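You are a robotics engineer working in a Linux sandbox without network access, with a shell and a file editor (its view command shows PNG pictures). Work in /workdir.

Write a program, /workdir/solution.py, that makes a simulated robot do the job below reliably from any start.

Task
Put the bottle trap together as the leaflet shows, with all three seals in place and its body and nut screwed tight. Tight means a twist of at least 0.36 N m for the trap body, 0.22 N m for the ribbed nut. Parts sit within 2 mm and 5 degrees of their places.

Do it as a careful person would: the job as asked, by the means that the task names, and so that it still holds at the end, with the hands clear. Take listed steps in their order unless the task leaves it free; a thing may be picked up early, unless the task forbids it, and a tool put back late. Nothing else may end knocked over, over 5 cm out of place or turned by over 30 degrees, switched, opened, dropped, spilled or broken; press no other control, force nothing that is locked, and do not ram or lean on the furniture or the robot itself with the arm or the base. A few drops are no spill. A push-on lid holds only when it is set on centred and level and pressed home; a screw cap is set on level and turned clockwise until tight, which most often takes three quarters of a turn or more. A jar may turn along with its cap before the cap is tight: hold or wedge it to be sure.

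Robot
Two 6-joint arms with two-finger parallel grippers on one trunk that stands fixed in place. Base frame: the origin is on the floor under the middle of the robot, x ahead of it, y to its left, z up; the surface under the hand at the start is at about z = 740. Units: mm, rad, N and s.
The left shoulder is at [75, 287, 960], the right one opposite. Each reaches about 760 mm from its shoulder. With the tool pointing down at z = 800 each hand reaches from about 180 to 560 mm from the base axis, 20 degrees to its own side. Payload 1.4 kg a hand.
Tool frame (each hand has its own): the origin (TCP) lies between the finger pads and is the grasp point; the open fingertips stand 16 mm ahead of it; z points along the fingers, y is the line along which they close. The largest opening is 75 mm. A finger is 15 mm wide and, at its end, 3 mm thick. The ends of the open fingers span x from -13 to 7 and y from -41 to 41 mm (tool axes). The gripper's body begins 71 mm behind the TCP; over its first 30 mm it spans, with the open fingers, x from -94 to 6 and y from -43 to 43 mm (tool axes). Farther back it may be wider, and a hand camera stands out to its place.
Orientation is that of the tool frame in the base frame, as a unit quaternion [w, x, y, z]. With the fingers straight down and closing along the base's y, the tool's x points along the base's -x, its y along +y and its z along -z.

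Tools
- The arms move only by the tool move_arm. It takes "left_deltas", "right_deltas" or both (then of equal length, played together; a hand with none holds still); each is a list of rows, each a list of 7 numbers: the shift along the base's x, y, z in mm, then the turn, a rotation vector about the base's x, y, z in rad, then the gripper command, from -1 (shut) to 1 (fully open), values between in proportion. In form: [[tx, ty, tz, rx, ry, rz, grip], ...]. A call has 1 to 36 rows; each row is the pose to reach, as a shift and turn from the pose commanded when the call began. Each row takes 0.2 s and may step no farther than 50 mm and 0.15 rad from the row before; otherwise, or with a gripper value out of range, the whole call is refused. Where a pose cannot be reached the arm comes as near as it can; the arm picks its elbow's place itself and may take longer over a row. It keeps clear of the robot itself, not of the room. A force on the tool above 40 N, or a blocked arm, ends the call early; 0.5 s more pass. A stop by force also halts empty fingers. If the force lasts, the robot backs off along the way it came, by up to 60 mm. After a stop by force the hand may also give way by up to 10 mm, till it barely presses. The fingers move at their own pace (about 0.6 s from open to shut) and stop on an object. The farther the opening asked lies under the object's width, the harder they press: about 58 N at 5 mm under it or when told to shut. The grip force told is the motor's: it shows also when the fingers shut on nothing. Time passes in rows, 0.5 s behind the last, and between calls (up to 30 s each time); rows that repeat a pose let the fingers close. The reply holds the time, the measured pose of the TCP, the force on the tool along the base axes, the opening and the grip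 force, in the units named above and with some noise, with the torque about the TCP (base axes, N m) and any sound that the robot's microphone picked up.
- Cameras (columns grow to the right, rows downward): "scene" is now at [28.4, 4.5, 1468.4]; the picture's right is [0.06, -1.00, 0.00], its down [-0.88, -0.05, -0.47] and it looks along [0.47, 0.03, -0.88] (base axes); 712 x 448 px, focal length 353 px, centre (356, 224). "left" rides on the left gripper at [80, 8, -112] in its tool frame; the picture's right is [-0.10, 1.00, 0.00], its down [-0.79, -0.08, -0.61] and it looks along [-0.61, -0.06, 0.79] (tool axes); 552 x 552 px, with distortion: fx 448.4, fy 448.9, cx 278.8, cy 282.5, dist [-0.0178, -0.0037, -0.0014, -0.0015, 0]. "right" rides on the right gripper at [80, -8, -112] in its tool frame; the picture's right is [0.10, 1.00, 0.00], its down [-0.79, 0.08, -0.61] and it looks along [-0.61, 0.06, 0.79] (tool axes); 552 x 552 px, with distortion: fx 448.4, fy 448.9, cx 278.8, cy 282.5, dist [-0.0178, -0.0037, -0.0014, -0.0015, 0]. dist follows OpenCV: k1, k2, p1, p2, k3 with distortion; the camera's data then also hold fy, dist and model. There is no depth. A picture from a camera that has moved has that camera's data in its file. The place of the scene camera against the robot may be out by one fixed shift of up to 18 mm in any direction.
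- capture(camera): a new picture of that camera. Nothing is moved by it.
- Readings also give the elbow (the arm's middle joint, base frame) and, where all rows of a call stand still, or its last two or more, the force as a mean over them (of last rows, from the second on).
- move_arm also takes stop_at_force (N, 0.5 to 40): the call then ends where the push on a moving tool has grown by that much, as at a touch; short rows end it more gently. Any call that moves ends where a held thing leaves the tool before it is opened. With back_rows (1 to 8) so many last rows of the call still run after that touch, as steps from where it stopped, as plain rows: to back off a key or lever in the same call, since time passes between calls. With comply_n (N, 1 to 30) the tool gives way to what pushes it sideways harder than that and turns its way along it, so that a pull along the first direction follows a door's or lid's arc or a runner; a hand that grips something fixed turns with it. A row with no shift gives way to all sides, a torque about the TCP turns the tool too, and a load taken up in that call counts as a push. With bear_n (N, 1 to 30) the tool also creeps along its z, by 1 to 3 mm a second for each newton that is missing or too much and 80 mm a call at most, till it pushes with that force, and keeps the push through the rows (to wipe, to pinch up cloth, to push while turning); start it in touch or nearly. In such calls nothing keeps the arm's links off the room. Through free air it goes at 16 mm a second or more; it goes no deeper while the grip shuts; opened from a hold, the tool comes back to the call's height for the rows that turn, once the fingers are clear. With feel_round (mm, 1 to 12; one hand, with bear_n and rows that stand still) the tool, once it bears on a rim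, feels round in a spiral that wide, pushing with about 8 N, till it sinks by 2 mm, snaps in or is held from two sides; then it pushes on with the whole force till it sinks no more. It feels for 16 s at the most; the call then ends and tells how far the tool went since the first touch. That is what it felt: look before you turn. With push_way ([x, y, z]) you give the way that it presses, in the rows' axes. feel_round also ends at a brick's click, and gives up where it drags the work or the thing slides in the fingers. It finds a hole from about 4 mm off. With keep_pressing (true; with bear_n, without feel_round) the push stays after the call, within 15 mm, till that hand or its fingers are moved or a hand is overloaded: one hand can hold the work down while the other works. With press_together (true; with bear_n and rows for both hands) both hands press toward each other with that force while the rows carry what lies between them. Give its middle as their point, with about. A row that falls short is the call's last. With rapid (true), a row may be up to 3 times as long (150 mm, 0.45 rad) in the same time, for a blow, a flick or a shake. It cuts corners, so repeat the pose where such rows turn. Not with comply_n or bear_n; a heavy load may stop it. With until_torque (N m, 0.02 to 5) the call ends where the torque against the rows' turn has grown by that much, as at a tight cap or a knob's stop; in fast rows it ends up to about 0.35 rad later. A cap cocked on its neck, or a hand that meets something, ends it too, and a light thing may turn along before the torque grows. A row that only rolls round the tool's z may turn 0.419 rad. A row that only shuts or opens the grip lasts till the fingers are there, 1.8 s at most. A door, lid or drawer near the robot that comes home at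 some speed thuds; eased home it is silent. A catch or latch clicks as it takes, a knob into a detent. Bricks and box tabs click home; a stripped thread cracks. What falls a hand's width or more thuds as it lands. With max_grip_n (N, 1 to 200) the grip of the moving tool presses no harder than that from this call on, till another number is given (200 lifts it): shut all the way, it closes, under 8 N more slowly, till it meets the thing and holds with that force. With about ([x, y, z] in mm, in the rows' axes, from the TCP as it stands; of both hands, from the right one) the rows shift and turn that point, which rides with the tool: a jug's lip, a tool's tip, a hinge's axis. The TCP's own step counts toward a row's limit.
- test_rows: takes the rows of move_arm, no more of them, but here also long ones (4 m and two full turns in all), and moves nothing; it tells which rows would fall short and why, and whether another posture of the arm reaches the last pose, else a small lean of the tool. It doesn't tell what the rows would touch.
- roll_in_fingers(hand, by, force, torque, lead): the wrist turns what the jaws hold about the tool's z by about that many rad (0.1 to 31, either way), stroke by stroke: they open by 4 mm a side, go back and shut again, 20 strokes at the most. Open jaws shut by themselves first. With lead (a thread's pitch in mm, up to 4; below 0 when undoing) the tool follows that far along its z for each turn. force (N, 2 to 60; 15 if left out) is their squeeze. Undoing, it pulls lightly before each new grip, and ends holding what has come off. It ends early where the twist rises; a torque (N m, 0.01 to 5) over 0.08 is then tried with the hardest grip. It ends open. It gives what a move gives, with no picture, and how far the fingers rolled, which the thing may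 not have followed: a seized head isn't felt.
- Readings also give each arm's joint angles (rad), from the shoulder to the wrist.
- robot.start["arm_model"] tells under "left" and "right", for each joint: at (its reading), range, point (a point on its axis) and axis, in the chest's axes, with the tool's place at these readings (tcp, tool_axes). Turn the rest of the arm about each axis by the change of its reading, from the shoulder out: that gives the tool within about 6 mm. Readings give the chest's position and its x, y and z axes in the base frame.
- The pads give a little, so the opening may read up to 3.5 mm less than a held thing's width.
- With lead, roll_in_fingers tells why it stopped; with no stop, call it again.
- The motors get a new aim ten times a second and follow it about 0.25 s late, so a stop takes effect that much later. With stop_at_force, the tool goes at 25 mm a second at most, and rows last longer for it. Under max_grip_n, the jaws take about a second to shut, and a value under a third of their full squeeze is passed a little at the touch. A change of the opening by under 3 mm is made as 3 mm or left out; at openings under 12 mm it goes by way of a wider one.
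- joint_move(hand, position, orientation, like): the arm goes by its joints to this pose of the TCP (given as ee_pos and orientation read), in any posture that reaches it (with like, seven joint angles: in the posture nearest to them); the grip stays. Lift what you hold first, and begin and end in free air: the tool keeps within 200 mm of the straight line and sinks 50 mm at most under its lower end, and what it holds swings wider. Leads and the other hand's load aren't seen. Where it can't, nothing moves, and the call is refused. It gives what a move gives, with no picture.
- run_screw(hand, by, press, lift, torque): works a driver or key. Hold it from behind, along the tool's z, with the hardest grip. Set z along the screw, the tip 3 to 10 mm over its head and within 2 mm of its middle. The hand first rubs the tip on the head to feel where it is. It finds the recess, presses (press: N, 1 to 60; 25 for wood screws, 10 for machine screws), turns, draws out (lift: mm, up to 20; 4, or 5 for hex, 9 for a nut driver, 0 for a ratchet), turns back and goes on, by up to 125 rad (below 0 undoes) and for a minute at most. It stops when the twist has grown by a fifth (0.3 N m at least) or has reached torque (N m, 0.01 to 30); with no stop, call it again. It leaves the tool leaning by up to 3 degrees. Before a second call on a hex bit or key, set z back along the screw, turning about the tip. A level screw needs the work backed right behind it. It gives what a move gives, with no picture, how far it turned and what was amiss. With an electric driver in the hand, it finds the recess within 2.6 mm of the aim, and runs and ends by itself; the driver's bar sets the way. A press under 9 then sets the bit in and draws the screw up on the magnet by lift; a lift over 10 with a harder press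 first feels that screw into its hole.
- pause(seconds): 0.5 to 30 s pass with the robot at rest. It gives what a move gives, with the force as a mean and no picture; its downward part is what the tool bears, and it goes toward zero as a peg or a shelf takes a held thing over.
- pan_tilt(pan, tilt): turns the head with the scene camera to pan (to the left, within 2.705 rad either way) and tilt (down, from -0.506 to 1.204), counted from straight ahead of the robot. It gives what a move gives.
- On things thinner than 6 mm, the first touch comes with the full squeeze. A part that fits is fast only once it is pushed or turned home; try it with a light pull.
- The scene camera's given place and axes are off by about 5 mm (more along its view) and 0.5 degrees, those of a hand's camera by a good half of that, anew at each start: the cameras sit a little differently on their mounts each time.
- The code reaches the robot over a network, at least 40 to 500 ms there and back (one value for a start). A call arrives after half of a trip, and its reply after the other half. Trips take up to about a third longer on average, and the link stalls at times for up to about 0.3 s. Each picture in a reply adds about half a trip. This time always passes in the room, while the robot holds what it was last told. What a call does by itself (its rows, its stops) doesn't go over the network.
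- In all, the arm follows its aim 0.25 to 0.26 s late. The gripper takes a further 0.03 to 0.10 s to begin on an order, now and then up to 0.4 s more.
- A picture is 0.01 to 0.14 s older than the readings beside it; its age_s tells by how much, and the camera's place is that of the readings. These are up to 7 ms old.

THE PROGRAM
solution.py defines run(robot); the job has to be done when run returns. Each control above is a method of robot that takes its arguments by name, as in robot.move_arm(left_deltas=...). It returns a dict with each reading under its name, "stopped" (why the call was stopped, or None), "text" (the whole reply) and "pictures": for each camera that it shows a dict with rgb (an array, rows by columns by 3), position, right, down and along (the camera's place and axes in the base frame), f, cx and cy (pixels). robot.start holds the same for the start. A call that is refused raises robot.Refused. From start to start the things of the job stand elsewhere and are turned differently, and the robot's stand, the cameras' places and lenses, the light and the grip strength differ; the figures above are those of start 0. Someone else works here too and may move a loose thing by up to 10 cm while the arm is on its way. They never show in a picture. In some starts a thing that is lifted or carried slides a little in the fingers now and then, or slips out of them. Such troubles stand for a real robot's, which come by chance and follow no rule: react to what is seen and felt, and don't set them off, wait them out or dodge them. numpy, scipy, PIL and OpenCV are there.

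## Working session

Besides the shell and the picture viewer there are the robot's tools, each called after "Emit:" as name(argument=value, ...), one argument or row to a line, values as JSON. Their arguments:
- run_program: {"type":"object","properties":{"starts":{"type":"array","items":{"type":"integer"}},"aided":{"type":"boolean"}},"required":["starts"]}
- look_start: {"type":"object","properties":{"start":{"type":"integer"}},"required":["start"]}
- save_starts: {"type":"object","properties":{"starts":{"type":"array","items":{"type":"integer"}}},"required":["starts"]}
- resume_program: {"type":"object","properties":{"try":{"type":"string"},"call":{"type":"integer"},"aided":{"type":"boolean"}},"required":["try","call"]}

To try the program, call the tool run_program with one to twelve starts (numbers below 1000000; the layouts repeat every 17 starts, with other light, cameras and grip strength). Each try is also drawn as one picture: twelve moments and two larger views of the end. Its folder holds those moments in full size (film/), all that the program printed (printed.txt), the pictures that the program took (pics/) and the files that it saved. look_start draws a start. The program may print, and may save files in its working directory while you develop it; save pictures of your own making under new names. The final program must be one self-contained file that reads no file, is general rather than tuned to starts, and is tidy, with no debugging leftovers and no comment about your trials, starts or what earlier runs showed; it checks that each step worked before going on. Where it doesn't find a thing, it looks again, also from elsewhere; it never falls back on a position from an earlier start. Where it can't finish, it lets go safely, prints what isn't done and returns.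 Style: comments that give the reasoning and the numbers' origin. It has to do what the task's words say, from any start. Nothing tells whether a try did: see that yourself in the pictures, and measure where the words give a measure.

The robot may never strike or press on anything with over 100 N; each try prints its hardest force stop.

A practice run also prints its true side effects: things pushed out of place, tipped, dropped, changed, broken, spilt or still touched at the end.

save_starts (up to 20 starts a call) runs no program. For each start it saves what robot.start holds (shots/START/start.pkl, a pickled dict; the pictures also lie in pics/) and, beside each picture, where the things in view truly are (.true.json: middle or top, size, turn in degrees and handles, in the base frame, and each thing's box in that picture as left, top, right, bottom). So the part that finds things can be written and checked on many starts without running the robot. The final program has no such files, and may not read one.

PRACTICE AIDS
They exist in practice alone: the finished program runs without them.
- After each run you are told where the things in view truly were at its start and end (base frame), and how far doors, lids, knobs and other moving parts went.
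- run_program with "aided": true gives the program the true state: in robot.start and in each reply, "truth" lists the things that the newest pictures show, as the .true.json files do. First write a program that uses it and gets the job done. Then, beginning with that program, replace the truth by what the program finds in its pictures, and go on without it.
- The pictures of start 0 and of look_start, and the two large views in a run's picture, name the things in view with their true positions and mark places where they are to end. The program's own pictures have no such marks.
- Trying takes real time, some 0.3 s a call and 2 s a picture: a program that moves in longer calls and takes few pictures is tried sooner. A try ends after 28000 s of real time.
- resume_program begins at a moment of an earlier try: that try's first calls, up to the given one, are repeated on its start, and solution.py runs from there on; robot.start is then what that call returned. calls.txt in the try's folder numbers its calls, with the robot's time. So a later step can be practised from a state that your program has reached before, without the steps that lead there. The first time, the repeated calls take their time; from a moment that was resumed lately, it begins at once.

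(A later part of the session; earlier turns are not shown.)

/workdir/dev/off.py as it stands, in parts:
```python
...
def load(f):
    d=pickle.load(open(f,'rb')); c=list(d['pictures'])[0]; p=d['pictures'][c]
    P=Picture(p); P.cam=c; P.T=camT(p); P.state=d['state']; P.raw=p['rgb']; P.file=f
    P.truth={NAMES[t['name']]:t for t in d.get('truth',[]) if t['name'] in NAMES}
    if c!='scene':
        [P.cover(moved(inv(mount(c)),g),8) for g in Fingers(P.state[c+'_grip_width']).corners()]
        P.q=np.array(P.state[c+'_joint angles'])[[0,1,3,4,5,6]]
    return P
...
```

```bash
cd /workdir; cat src/g_find.py; cat dev/devlib.py dev/fake.py dev/mk.sh dev/x1.py dev/off.py
```

```text
# ---------------------------------------------------------------------------------------------------------------
# Finding things whose places are not known.

def yaws(count):
    return [turn(Z * 2 * np.pi * k / count) for k in range(count)]


def level_spread(T, across, height, tilt, yaw):
    """A spread given in level axes at T's origin, as one in T's own axes."""
    R = np.kron(np.eye(2), T[:3, :3].T)
    return R @ spread_of((across, across, height), (tilt, tilt, yaw)) @ R.T


def sweep(picture, view, shape, start, offsets):
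    """Slide a shape's edges from pose start over these level offsets. Returns the best score and its pose."""
    outline = Outline(picture, shape, view @ start, cropped=False)
    few = slice(None, None, len(outline.pixels) // 70 + 1)
    if len(outline.pixels) < 12:
        return 0.0, start
    pixels = outline.pixels[few] + np.moveaxis(outline.flow[few, :, :3] @ (offsets @ start[:3, :3]).T, 2, 0)
    scores = picture.support(pixels, outline.inward[few], outline.paints[few]).mean(axis=1)
    return float(scores.max()), pose(offsets[scores.argmax()]) @ start


def grid(half_x, half_y, step):
    xs, ys = (np.arange(-(half // step), half // step + 1) * step for half in (half_x, half_y))
    return np.array([(x, y, 0.0) for x in xs for y in ys])


class Finder(Rig):
    RAY = unit(np.array([0, -0.27, 1]))  # in a hand's picture, the direction that its fingers leave freest

    def viewpoint(self, hand, target, distance, wish, keep_off=None):
        """Joint angles from which the hand's camera sees the target, from about the direction wished."""
        cameras = [pose(target, around @ turn(Y * (np.pi - slant * DEG)) @ roll) @ pose(-distance * Z, swing(self.RAY, Z))
                   for around in yaws(16) for slant in (12, 25, 38, 50, 62, 74) for roll in yaws(12)]
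        cameras = np.array(cameras)
        q = hand.solve(cameras @ inv(hand.eye.local))
        leeway = hand.kin.leeway(q)
        q, eyes, leeway = q[leeway > 0.03], cameras[leeway > 0.03, :3, 3], leeway[leeway > 0.03]
        room = self.clearance(hand, q, cargo=self.cargo(hand))
        if keep_off is not None:
            room = np.minimum(room, keep_off(q))
        sight = target + np.linspace(55 / distance, 0.6, 8)[:, None, None] * (eyes - target)
        score = (unit(eyes - target) @ unit(wish) + np.minimum(leeway, 0.2) + np.minimum(room, 40) / 200
                 - 0.04 * np.linalg.norm(q - hand.q, axis=1) + np.minimum(self.distance(sight).min(axis=0), 25) / 50)
        if not (room > 20).any():
            raise Stuck("the %s camera cannot be brought there" % hand.name)
        return q[np.argmax(np.where(room > 20, score, -np.inf))]

    def overview(self, pan=0.0):
        """A picture from the head, with the arms out of the way."""
        self.park(*self.hands)
        self.take_reply(self.robot.pan_tilt(pan=pan, tilt=1.1))
        data = self.robot.capture(camera="scene")["pictures"]["scene"]
        # The task gives this camera's place as off by up to 18 + 5 mm and half a degree.
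        self.eyes["scene"].reset(GROUND, camera_pose(data), spread_of(10, 0.5))
        picture = Picture(data)
        picture.camera, picture.eye = "scene", self.eyes["scene"]
        self.mask(picture)
        return picture

    def adopt(self, picture, thing, starts, spread):
        """Take the best fit from these poses, with a loose prior, as the thing's place."""
        view = inv(picture.eye.pose())
        fit = max((match(picture, thing.shape, view @ T, spread) for T in starts), key=lambda fit: fit.quality)
        if fit.quality > 0.3:
            found = picture.eye.pose() @ fit.pose
            thing.reset(GROUND, pose(np.r_[found[:2, 3], starts[0][2, 3]], swing(found[:3, 2], Z) @ found[:3, :3]), spread)
            self.world.observe(thing, picture.eye, fit.pose, fit.info, fit.pull, spread_of(1, 0.3))
            thing.known = True

    def find_board(self, picture):
        """The board is the large brown patch. The rails tell which way round it lies."""
        camera = picture.eye.pose()
        tint = np.log((picture.rgb[..., 0] + 8) / (picture.rgb[..., 2] + 8))
        brown = cv2.morphologyEx(np.uint8(tint - np.median(tint) > 0.3), cv2.MORPH_OPEN, np.ones((3, 3)))
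        v, u = np.nonzero(brown)
        rays = np.c_[(np.c_[u, v] - picture.centre) / picture.f, np.ones(len(u))] @ camera[:3, :3].T
        points = camera[:3, 3] + rays * (BOARD_TOP - camera[2, 3]) / rays[:, 2:]
        labels = cv2.connectedComponents(brown)[1][v, u]
        near = np.hypot(points[:, 0] - 400, points[:, 1]) < 350  # where both arms can work
        if near.sum() > 1000:
            patch = np.float32(points[labels == np.bincount(labels[near]).argmax(), :2])
            middle, (width, height), degrees = cv2.minAreaRect(patch)
            starts = [pose((*middle, BOARD_TOP), turn(Z * (degrees + 90 * (width < height) + flip) * DEG))
                      for flip in (0, 180)]
            self.adopt(picture, self.board, starts, spread_of((14, 14, 0.1), (0.03, 0.03, 1.5)))

    def find_leaflet(self, picture):
        """It stands behind the board, about facing it."""
        view = inv(picture.eye.pose())
        tries = [sweep(picture, view, LEAFLET, self.board.pose() @ pose((x, y, TABLE - BOARD_TOP), turn(Z * yaw * DEG)),
                       grid(30, 30, 5)) for x in range(-120, 121, 60) for y in (190, 250, 310) for yaw in range(-18, 19, 2)]
        best = max(tries, key=lambda found: found[0])[1]
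        self.adopt(picture, self.leaflet, [best], spread_of((8, 8, 0.5), (0.5, 0.1, 1.5)))

    def floor_under(self, point):
        inside = box_distance(moved(inv(self.board.pose()), point)[..., :2], -BOARD.HALF, BOARD.HALF) < 0
        return np.where(inside, BOARD_TOP, TABLE)

    def attitudes(self, part):
        """Lists of ways in which the part may lie, the likeliest first."""
        quarter, half = turn(X * np.pi / 2), turn(X * np.pi)
        if part.name == "body":
            return [[R @ quarter @ side for R in yaws(24) for side in yaws(2)], yaws(18), [R @ half for R in yaws(18)]]
        leaning = [R @ turn(X * 18 * DEG) for R in yaws(6)]  # with one side on the board's edge or a rail
        lying = [R @ quarter for R in yaws(24)]
        if part.name in ("tube", "pipe"):
            return [[np.eye(3)], lying, [half]]
        return [[np.eye(3)], leaning, [half] + [R @ half for R in leaning] + (lying if part.shape.paint == "plain" else [])]

    def search(self, picture, part, turns, near=None):
        """The best places for a part in a picture, as (score, pose, Fit), best first."""
        view = inv(picture.eye.pose())
        tiles = moved(self.board.pose(), grid(360, 200, 90) + 10 * Y)
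        if near is not None:
            tiles = near + grid(100, 100, 90)
        pixels = picture.project(moved(view, tiles))
        tiles = tiles[np.all((pixels > -30) & (pixels < picture.size + 30), axis=1)]
        found = []
        for tile in tiles:
            for R in turns:
                height = self.floor_under(tile) - (part.shape.skin @ R[2]).min()
                found.append(sweep(picture.coarse(), view, part.shape, pose((*tile[:2], height), R), grid(45, 45, 5)))
        chosen, blockers = [], self.blockers(picture, part)
        for score, T in sorted(found, key=lambda hit: -hit[0]):
            taken = [other for other in self.parts.values() if other.known and other is not part
                     and np.linalg.norm((other.pose() - T)[:3, 3]) < 25]
            if len(chosen) < 5 and not taken and self.distance(T[None, :3, 3], self.parts.values())[0] > 0 and not any(
                    np.linalg.norm((T - other)[:3, 3]) < 15 and T[:3, 2] @ other[:3, 2] > 0.9 for other in chosen):
                chosen.append(T)
        fits = [match(picture, part.shape, view @ T, level_spread(T, 4, 5, 5, 5), blockers) for T in chosen]
        return sorted(((fit.quality * min(1, fit.share / 0.7) ** 0.5, picture.eye.pose() @ fit.pose, fit) for fit in fits),
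                      key=lambda hit: -hit[0])

    def begin(self):
        """Find the board and the leaflet from the head."""
        self.calibrate_mounts()
        for pan in (0.0, 0.3, -0.3):
            picture = self.overview(pan)
            if not self.board.known:
                self.find_board(picture)
            if self.board.known and not self.leaflet.known:
                self.find_leaflet(picture)
            if self.leaflet.known:
                return picture
        raise Stuck("the board and its leaflet were not found")

    def tour(self):
        """Pictures of the board and its margins, sector by sector, each from the nearer hand."""
        for x, y in ((210, -90), (210, 90), (0, 90), (0, -100), (-210, -90), (-210, 90)):
            target = moved(self.board.pose(), np.array([x, y, 10.0]))
            hand = self.hands[bool(target[1] < 0)]
            self.travel(hand, self.viewpoint(hand, target, 340, Z - 0.3 * X))
            picture = self.picture(hand.name)
            self.mask(picture)
            if self.measure(picture, self.board, 0.3):
                yield picture



# ---- development only
import pickle,time,os,traceback
np.set_printoptions(precision=1,suppress=True,linewidth=200)
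NAMES={'trap cup':'cup','cup seal':'seal','trap body':'body','dip tube':'tube','cone washer':'cone','ribbed nut':'nut','inlet pipe':'pipe','flat washer':'washer','trap parts board':'board'}
SS=np.array([1,1,1,DEG,DEG,DEG])
class Recorder:
    def __init__(s,robot,limit=900,keep=True):
        s.r=robot; s.start=robot.start; s.n=0; s.limit=limit; s.truth={}; s.t=0; s.t0=time.time(); s.keep=keep; s.Refused=robot.Refused
        s.note('start',{},robot.start)
    def note(s,name,kw,r):
        s.t=r.get('time_s',s.t)
        for t in r.get('truth',[]):
            if t['name'] in NAMES: s.truth[NAMES[t['name']]]=dict(t,n=s.n)
        if s.keep:
            with open('replies.pkl','ab') as f: pickle.dump((name,kw,dict(r)),f)
        ex=[l for l in r.get('text','').split('\n') if l and not l.startswith(('left_','right_','chest','head','time_s','left joints','right joints'))]
        if ex and name not in('capture','start'): print('   TEXT',s.n,ex)
    def __getattr__(s,name):
        if name.startswith('__') or name=='r': raise AttributeError(name)
        def call(**kw):
            s.n+=1
            if s.n>s.limit: raise SystemExit('too many calls')
            r=getattr(s.r,name)(**kw); s.note(name,kw,r); return r
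        return call
def say(rig,*a): print('[%d %.0f/%.0f]'%(rig.robot.n,rig.robot.t,time.time()-rig.robot.t0),*a,flush=True)
# a kinematic stand-in for the robot: no pictures beyond the start's
import pickle
class Fake:
    class Refused(Exception): pass
    def __init__(s,k):
        s.start=pickle.load(open(f'/workdir/shots/{k}/start.pkl','rb')); s.last=dict(s.start)
        s.kin={h:Kinematics(s.start['arm_model'][h],np.array([0,0,960.])) for h in('left','right')}
        s.cmd={h:s.kin[h].forward(np.array(s.start[h+'_joint angles'])[JOINTS])[0] for h in s.kin}; s.t=0
    def move_arm(s,**kw):
        s.last=dict(s.last,stopped=None,text='')
        for h in s.kin:
            if h+'_deltas' in kw:
                rows=np.array(kw[h+'_deltas']); assert len(rows)<=36
                d=np.diff(np.vstack([np.zeros(7),rows]),axis=0)
                assert np.linalg.norm(d[:,:3],axis=1).max()<=50
                Rs=[np.eye(3)]+[turn(r[3:6]) for r in rows]
                assert max(np.linalg.norm(turn_of(b@a.T)) for a,b in zip(Rs,Rs[1:]))<.15
                T=s.cmd[h]; s.cmd[h]=pose(T[:3,3]+rows[-1,:3],Rs[-1]@T[:3,:3])
                q=np.zeros(7); q[JOINTS]=s.kin[h].inverse(s.cmd[h]); s.last[h+'_joint angles']=q.tolist(); n=len(rows)
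                s.last[h+'_grip_width']=37.5*(rows[-1,6]+1)
        s.t+=n*.2+.9; s.last['time_s']=s.t
        return s.last
    def pan_tilt(s,**kw): return s.last
    def capture(s,camera): return {'pictures':{camera:s.start['pictures'][camera]}}
#!/bin/bash
# build solution.py from the sources plus an experiment
cd /workdir; cat src/*.py dev/devlib.py "$@" > solution.py; python -c "import ast;ast.parse(open('solution.py').read())"
def run(robot):
    rig=Finder(Recorder(robot,60))
    rig.begin()
    say(rig,'board',rig.board.pose()[:3,3],rig.robot.truth['board'],'leaf',gap(rig.board.pose(),rig.leaflet.pose())/SS)
    for p in rig.tour():
        h=rig.hands[p.camera=='right']
        say(rig,p.camera,h.pose()[:3,3],h.pose()[:3,2]*10,h.errors[:6]/DEG,h.leads/DEG*10)
import sys,pickle,glob,time
exec(''.join(open(f'/workdir/src/{n}.py').read() for n in ('a_head','b_shapes','c_vision')))
np.set_printoptions(precision=2,suppress=True,linewidth=170)
NAMES={'trap cup':'cup','cup seal':'seal','trap body':'body','dip tube':'tube','cone washer':'cone','ribbed nut':'nut','inlet pipe':'pipe','flat washer':'washer','trap parts board':'board'}
def q2R(q): return Rotation.from_quat([q[1],q[2],q[3],q[0]]).as_matrix()
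def camT(p): return pose(p['position'],Rotation.from_matrix(np.c_[p['right'],p['down'],p['along']]).as_matrix())
def mount(h):
    s=1 if h=='left' else -1
    return pose([80,8*s,-112],Rotation.from_matrix(np.array([[-.1*s,1,0],[-.79,-.08*s,-.61],[-.61,-.06*s,.79]]).T).as_matrix())
def load(f):
    d=pickle.load(open(f,'rb')); c=list(d['pictures'])[0]; p=d['pictures'][c]
    P=Picture(p); P.cam=c; P.T=camT(p); P.state=d['state']; P.raw=p['rgb']; P.file=f
    P.truth={NAMES[t['name']]:t for t in d.get('truth',[]) if t['name'] in NAMES}
    if c!='scene':
        [P.cover(moved(inv(mount(c)),g),8) for g in Fingers(P.state[c+'_grip_width']).corners()]
        P.q=np.array(P.state[c+'_joint angles'])[[0,1,3,4,5,6]]
    return P
def truepose(n,t):
    if n=='board': return pose(t['centre'][:2]+[750],turn(Z*t['yaw']*DEG))
    if n=='body':
        R=turn(Z*t['yaw']*DEG)@turn(X*t['tilt']*DEG); return pose(t['centre']-13.5*R[:,0],R)
    return pose(t['centre'],turn(Z*t['yaw']*DEG)@turn(X*t['tilt']*DEG))
def adj(T):
    A=np.zeros((6,6)); R=T[:3,:3]; A[:3,:3]=A[3:,3:]=R; A[:3,3:]=np.cross(T[:3,3],R.T).T; return A
def draw(im,o,k=1,w=None,off=(0,0),col=(0,255,0)):
    for i,(u,v) in enumerate(o.pixels):
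        c=col if w is None or w[i]>.4 else (255,0,255)
        cv2.circle(im,(int(round((u-off[0]+.5)*k-.5)),int(round((v-off[1]+.5)*k-.5))),0 if k<2 else 1,c,-1)
def sheet(ims,n,name):
    ims=list(ims)
    while len(ims)%n: ims.append(ims[0]*0)
    cv2.imwrite('/workdir/pics/'+name,np.vstack([np.hstack(ims[i:i+n]) for i in range(0,len(ims),n)])[:,:,::-1].astype(np.uint8))
exec(open('/workdir/src/d_arm.py').read())
_s=pickle.load(open('/workdir/shots/0/start.pkl','rb'))
KIN={h:Kinematics(_s['arm_model'][h],np.array([0,0,960.])) for h in ('left','right')}
```

View /workdir/start0/pics/000_scene.png

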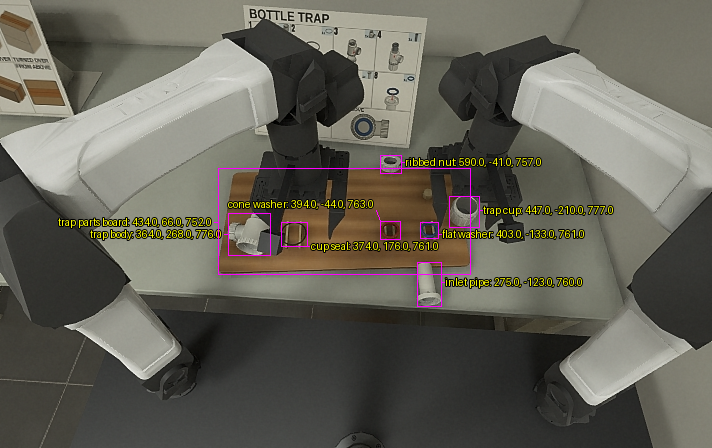

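```bash
cd /workdir; ls -t pics | head -60; ls runs/002_start1 runs/002_start1/pics | head -40; cat shots/0/pics/000_scene.true.json | head -c 2500
```

```text
a.png
f_right.png
f_left.png
c.png
b.png
leaf_c.png
leaf_b.png
leaf_a.png
all2.png
all1.png
all0.png
runs/002_start1:
pics

runs/002_start1/pics:
000_left.json
000_left.png
000_right.json
000_right.png
000_scene.json
000_scene.png
{"time_s": 0.0, "things": [{"name": "trap cup", "centre": [447.0, -210.0, 777.0], "size": [60.0, 60.0, 54.0], "yaw": -107.0, "tilt": 0, "foot_top_z": [750.0, 804.0], "box": [449, 196, 479, 227]}, {"name": "cup seal", "centre": [374.0, 176.0, 761.0], "size": [60.0, 60.0, 4.0], "yaw": -85.0, "tilt": 0, "foot_top_z": [759.0, 762.0], "box": [281, 222, 307, 246]}, {"name": "dip tube", "centre": [522.0, 172.0, 798.0], "size": [38.0, 38.0, 97.0], "yaw": 132.0, "tilt": 0, "foot_top_z": [750.0, 847.0]}, {"name": "cone washer", "centre": [394.0, -44.0, 763.0], "size": [44.0, 44.0, 8.0], "yaw": -85.0, "tilt": 0, "foot_top_z": [759.0, 767.0], "box": [380, 221, 400, 239]}, {"name": "inlet pipe", "centre": [275.0, -123.0, 760.0], "size": [48.0, 48.0, 83.0], "yaw": -79.0, "tilt": 84, "foot_top_z": [722.0, 798.0], "box": [417, 262, 441, 306]}, {"name": "flat washer", "centre": [403.0, -133.0, 761.0], "size": [41.0, 41.0, 4.0], "yaw": -85.0, "tilt": 0, "foot_top_z": [759.0, 763.0], "box": [420, 222, 438, 238]}, {"name": "trap body", "centre": [364.0, 268.0, 776.0], "size": [87.0, 60.0, 82.0], "yaw": 84.0, "tilt": 93, "foot_top_z": [739.0, 814.0], "box": [228, 213, 270, 255]}, {"name": "ribbed nut", "centre": [590.0, -41.0, 757.0], "size": [54.0, 54.0, 19.0], "yaw": -166.0, "tilt": 17, "foot_top_z": [739.0, 775.0], "box": [380, 155, 401, 173]}, {"name": "trap parts board", "centre": [434.0, 66.0, 752.0],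 "size": [560.0, 270.0, 24.0], "yaw": -85.0, "tilt": 0, "foot_top_z": [740.0, 764.0], "box": [218, 168, 470, 274]}]}
```

View /workdir/pics/leaf_a.png

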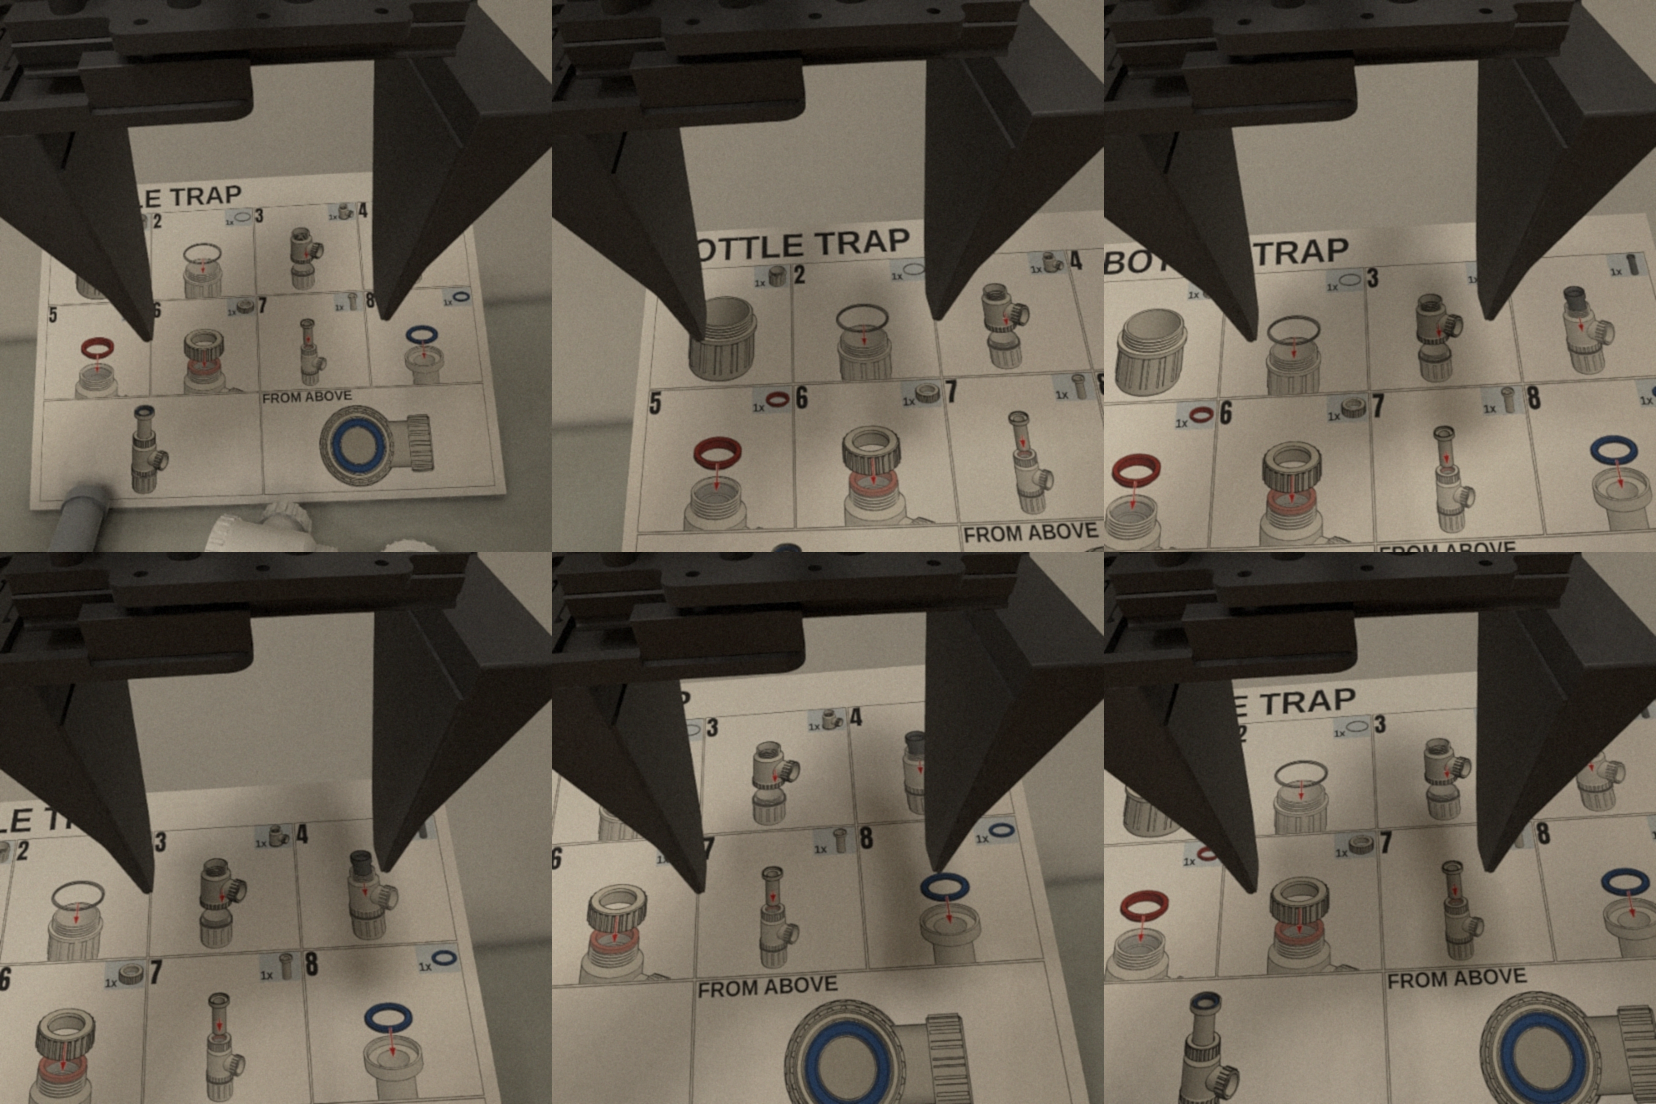

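View /workdir/pics/leaf_b.png

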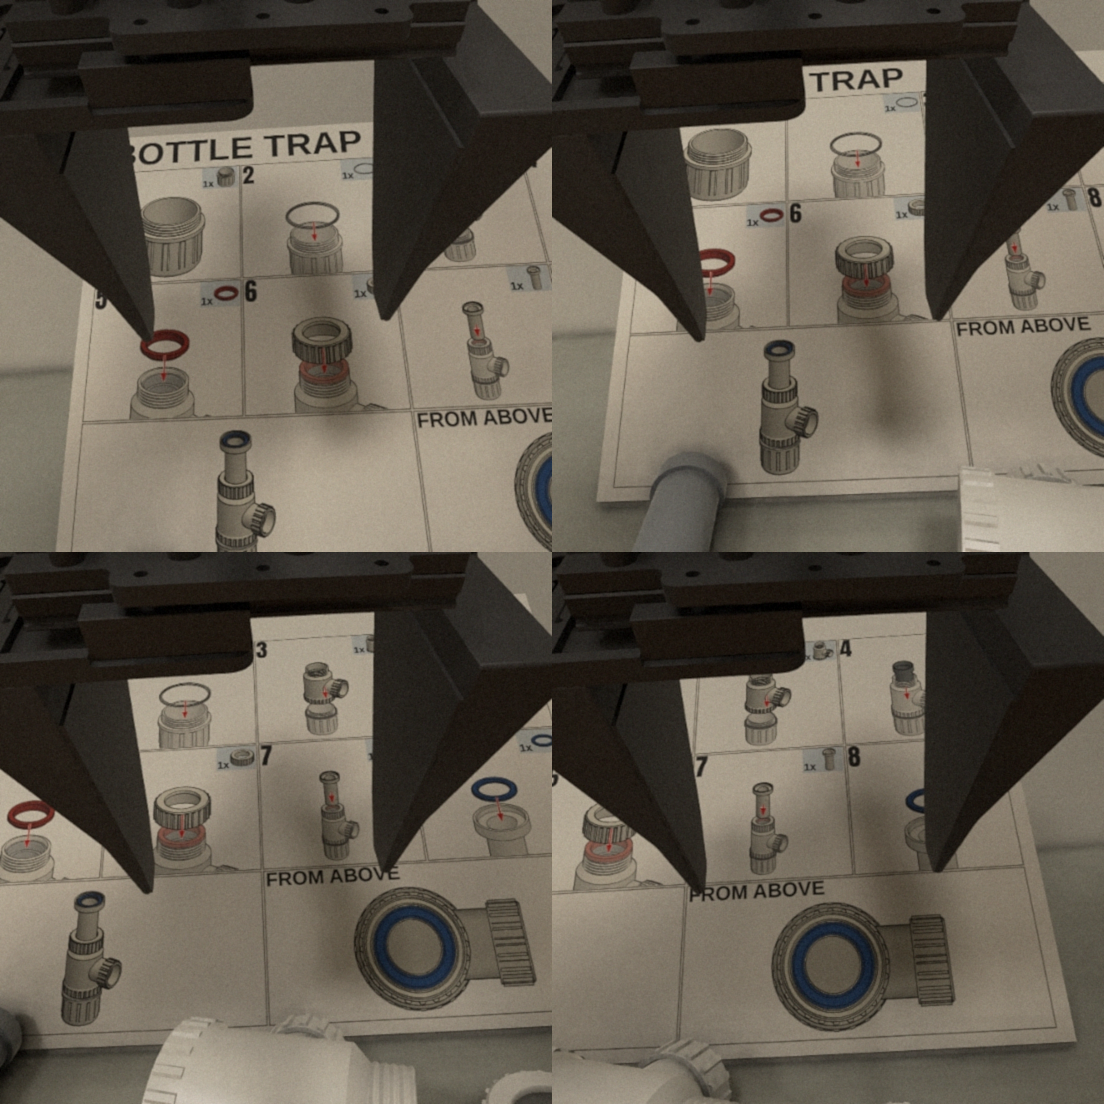

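View /workdir/pics/leaf_c.png

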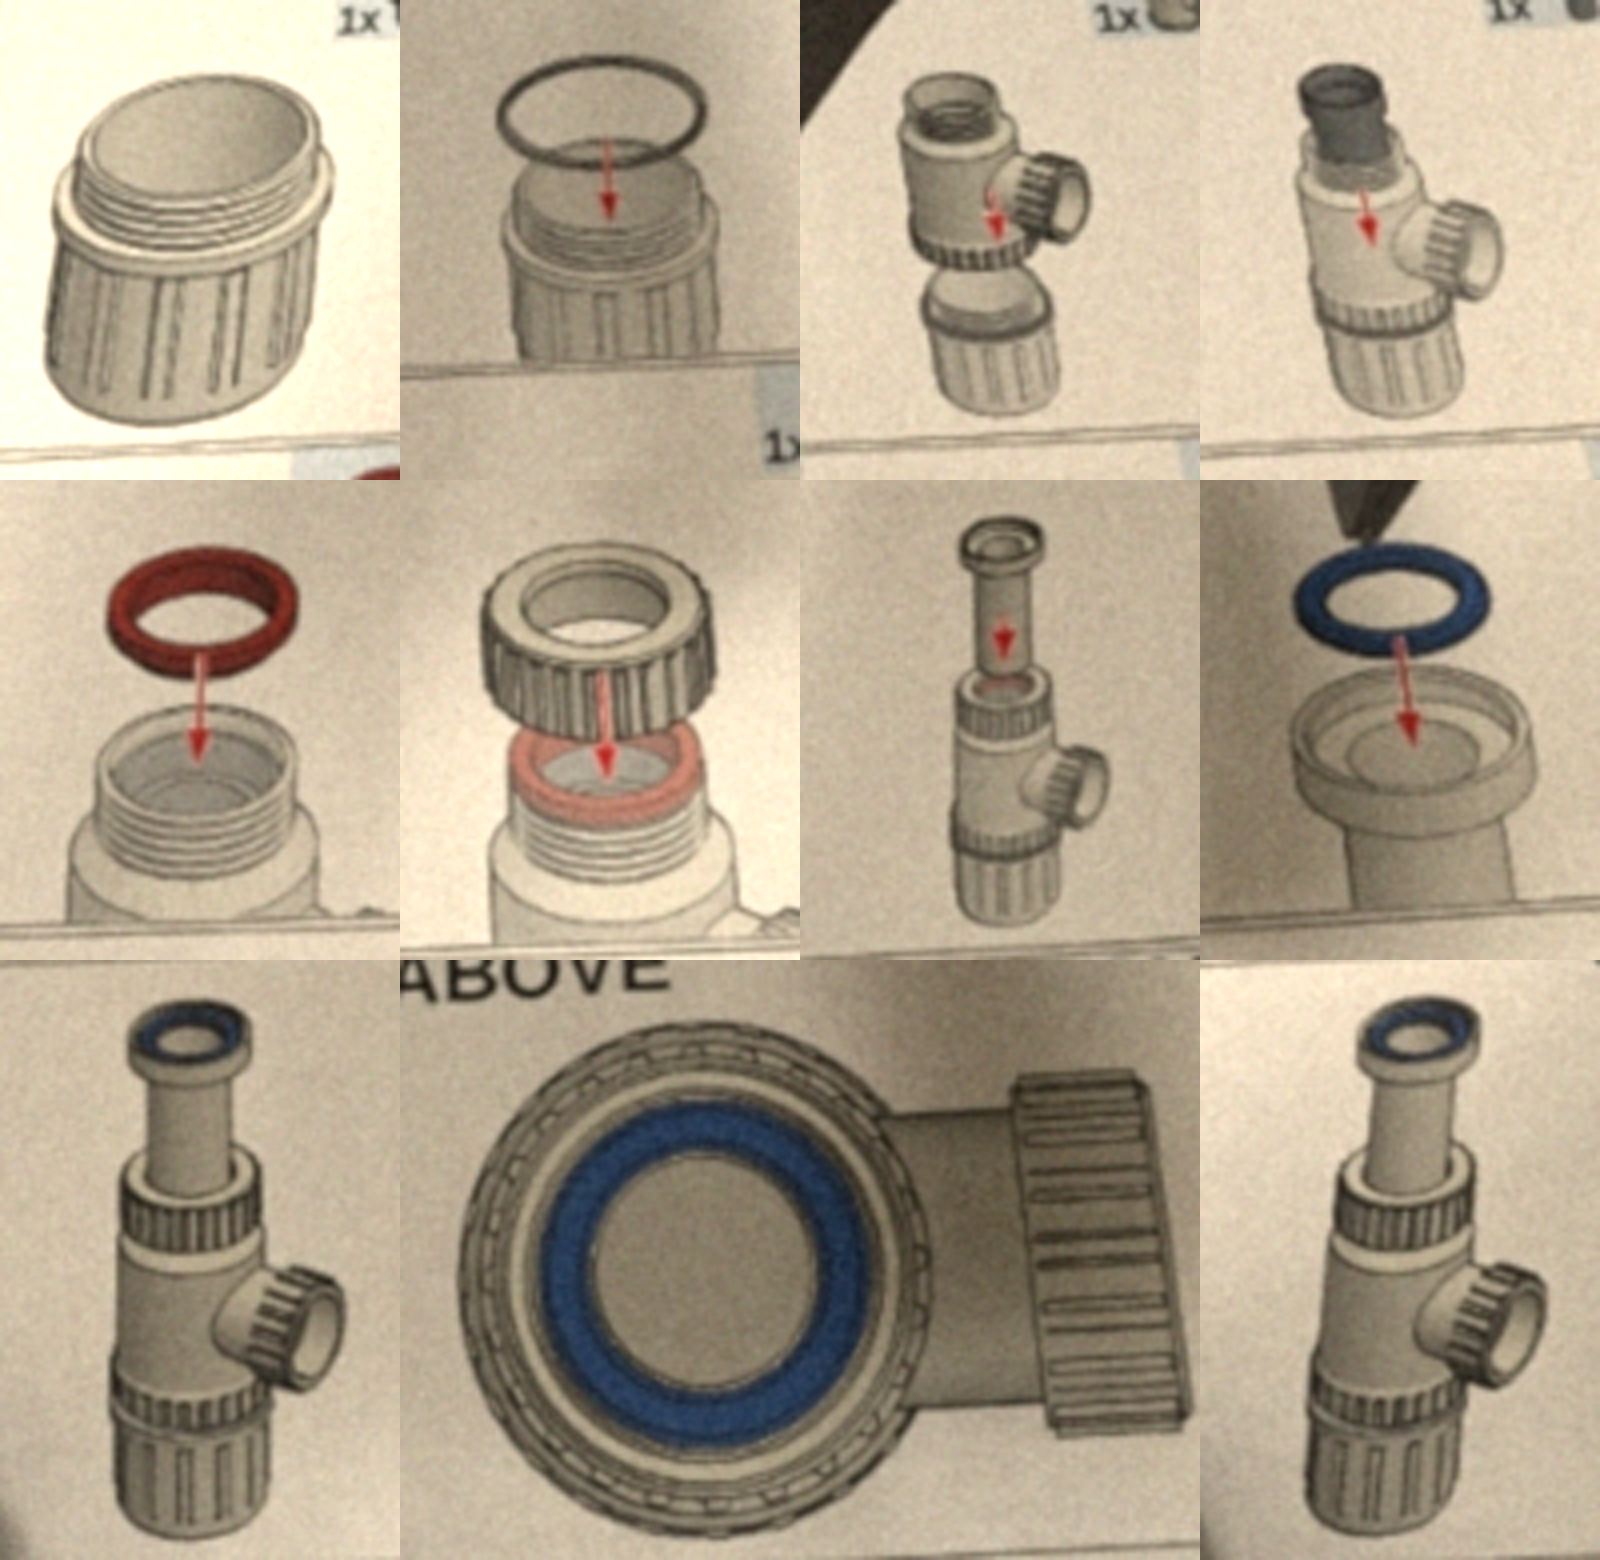

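```bash
cd /workdir; python - <<'E'
import pickle
f=open('runs/008_start1/replies.pkl','rb')
L=[]
while True:
    try: L.append(pickle.load(f))
    except EOFError: break
for n,kw,r in L[:6]:
    print(n,{k:(len(v) if hasattr(v,'__len__') else v) for k,v in kw.items()},list(r.keys()))
print(L[1][2]['text'])
print(L[0][2]['arm_model']['right']['range'])
E
ls runs/008_start1 runs/008_start1/*/ | head -50; stat -c '%y %n' runs/008_start*/printed.txt
```

```text
start {} ['stopped', 'text', 'time_s', 'left_ee_pos', 'left_orientation', 'left_ft_force', 'left_moment', 'left_grip_width', 'left_finger_force', 'left_joint angles', 'left_elbow', 'right_ee_pos', 'right_orientation', 'right_ft_force', 'right_moment', 'right_grip_width', 'right_finger_force', 'right_joint angles', 'right_elbow', 'chest position', 'chest axes', 'head pan, tilt', 'truth', 'pictures', 'arm_model']
move_arm {'left_deltas': 10, 'right_deltas': 10} ['stopped', 'text', 'time_s', 'left_ee_pos', 'left_orientation', 'left_ft_force', 'left_moment', 'left_grip_width', 'left_finger_force', 'left_joint angles', 'left_elbow', 'right_ee_pos', 'right_orientation', 'right_ft_force', 'right_moment', 'right_grip_width', 'right_finger_force', 'right_joint angles', 'right_elbow', "left joints allow a turn about the tool's z of", "right joints allow a turn about the tool's z of", 'chest position', 'chest axes', 'head pan, tilt', 'truth', 'pictures']
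pan_tilt {'pan': 0.0, 'tilt': 1.1} ['stopped', 'text', 'time_s', 'left_ee_pos', 'left_orientation', 'left_ft_force', 'left_moment', 'left_grip_width', 'left_finger_force', 'left_joint angles', 'left_elbow', 'right_ee_pos', 'right_orientation', 'right_ft_force', 'right_moment', 'right_grip_width', 'right_finger_force', 'right_joint angles', 'right_elbow', 'chest position', 'chest axes', 'head pan, tilt', 'truth', 'pictures']
capture {'camera': 5} ['stopped', 'text', 'taken', 'truth', 'pictures']
move_arm {'right_deltas': 5} ['stopped', 'text', 'time_s', 'left_ee_pos', 'left_orientation', 'left_ft_force', 'left_moment', 'left_grip_width', 'left_finger_force', 'left_joint angles', 'left_elbow', 'right_ee_pos', 'right_orientation', 'right_ft_force', 'right_moment', 'right_grip_width', 'right_finger_force', 'right_joint angles', 'right_elbow', "right joints allow a turn about the tool's z of", 'chest position', 'chest axes', 'head pan, tilt', 'truth', 'pictures']
capture {'camera': 5} ['stopped', 'text', 'taken', 'truth', 'pictures']
time_s: 3.0
left_ee_pos: [249.1, 381.9, 991.1]
left_orientation: [-0.003, -0.001, 1.0, 0.006]
left_ft_force: [1.5, 0.3, 0.3]
left_moment: [0.04, 0.03, 0.05]
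left_grip_width: 75.0
left_finger_force: 0.1
left_joint angles: [-0.33, -0.094, 0.0, 1.873, 1.365, 1.583, -0.328]
left_elbow: [54.8, 298.0, 1222.9]
right_ee_pos: [248.4, -321.1, 989.9]
right_orientation: [-0.002, 0.0, 1.0, -0.004]
right_ft_force: [0.9, 0.7, -0.2]
right_moment: [0.01, -0.01, -0.01]
right_grip_width: 75.0
right_finger_force: 0.1
right_joint angles: [-0.084, -0.145, 0.0, 1.922, 1.367, 1.58, -0.084]
right_elbow: [42.1, -297.8, 1221.1]
left joints allow a turn about the tool's z of: [1.745, -2.618]
right joints allow a turn about the tool's z of: [2.269, -2.094]
chest position: [-0.2, -0.1, 960.0]
chest axes: [[1.0, 0.0, 0.0], [0.0, 1.0, 0.0], [0.0, 0.0, 1.0]]
head pan, tilt: [-0.264, 1.108]
[[-2.58309, 3.01942], [-1.53589, 2.05949], [0.0, 0.0], [0.03491, 3.05433], [-1.53589, 1.53589], [0.03491, 3.10669], [-2.05949, 2.05949]]
runs/008_start1:
calls.txt
film
film.png
pics
printed.txt
replies.pkl
solution.py

runs/008_start1/film/:
00_0s.png
01_0s.png
02_5s.png
03_5s.png
04_11s.png
05_11s.png
06_18s.png
07_18s.png
08_25s.png
09_25s.png
10_26s.png
11_26s.png

runs/008_start1/pics/:
000_left.json
000_left.png
000_right.json
000_right.png
000_scene.json
000_scene.png
003_scene.json
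003_scene.png
005_right.json
005_right.png
008_right.json
008_right.png
010_right.json
010_right.png
013_right.json
013_right.png
015_left.json
015_left.png
018_left.json
018_left.png
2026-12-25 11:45:01.075163028 +0000 runs/008_start0/printed.txt
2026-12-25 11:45:20.503162156 +0000 runs/008_start1/printed.txt
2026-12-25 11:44:55.735163268 +0000 runs/008_start10/printed.txt
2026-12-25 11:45:01.647163002 +0000 runs/008_start11/printed.txt
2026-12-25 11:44:31.027164378 +0000 runs/008_start2/printed.txt
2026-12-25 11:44:57.407163193 +0000 runs/008_start3/printed.txt
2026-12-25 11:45:20.447162158 +0000 runs/008_start4/printed.txt
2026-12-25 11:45:20.083162175 +0000 runs/008_start5/printed.txt
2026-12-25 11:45:22.427162069 +0000 runs/008_start6/printed.txt
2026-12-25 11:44:29.311164455 +0000 runs/008_start7/printed.txt
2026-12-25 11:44:30.315164410 +0000 runs/008_start8/printed.txt
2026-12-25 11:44:30.255164412 +0000 runs/008_start9/printed.txt
```

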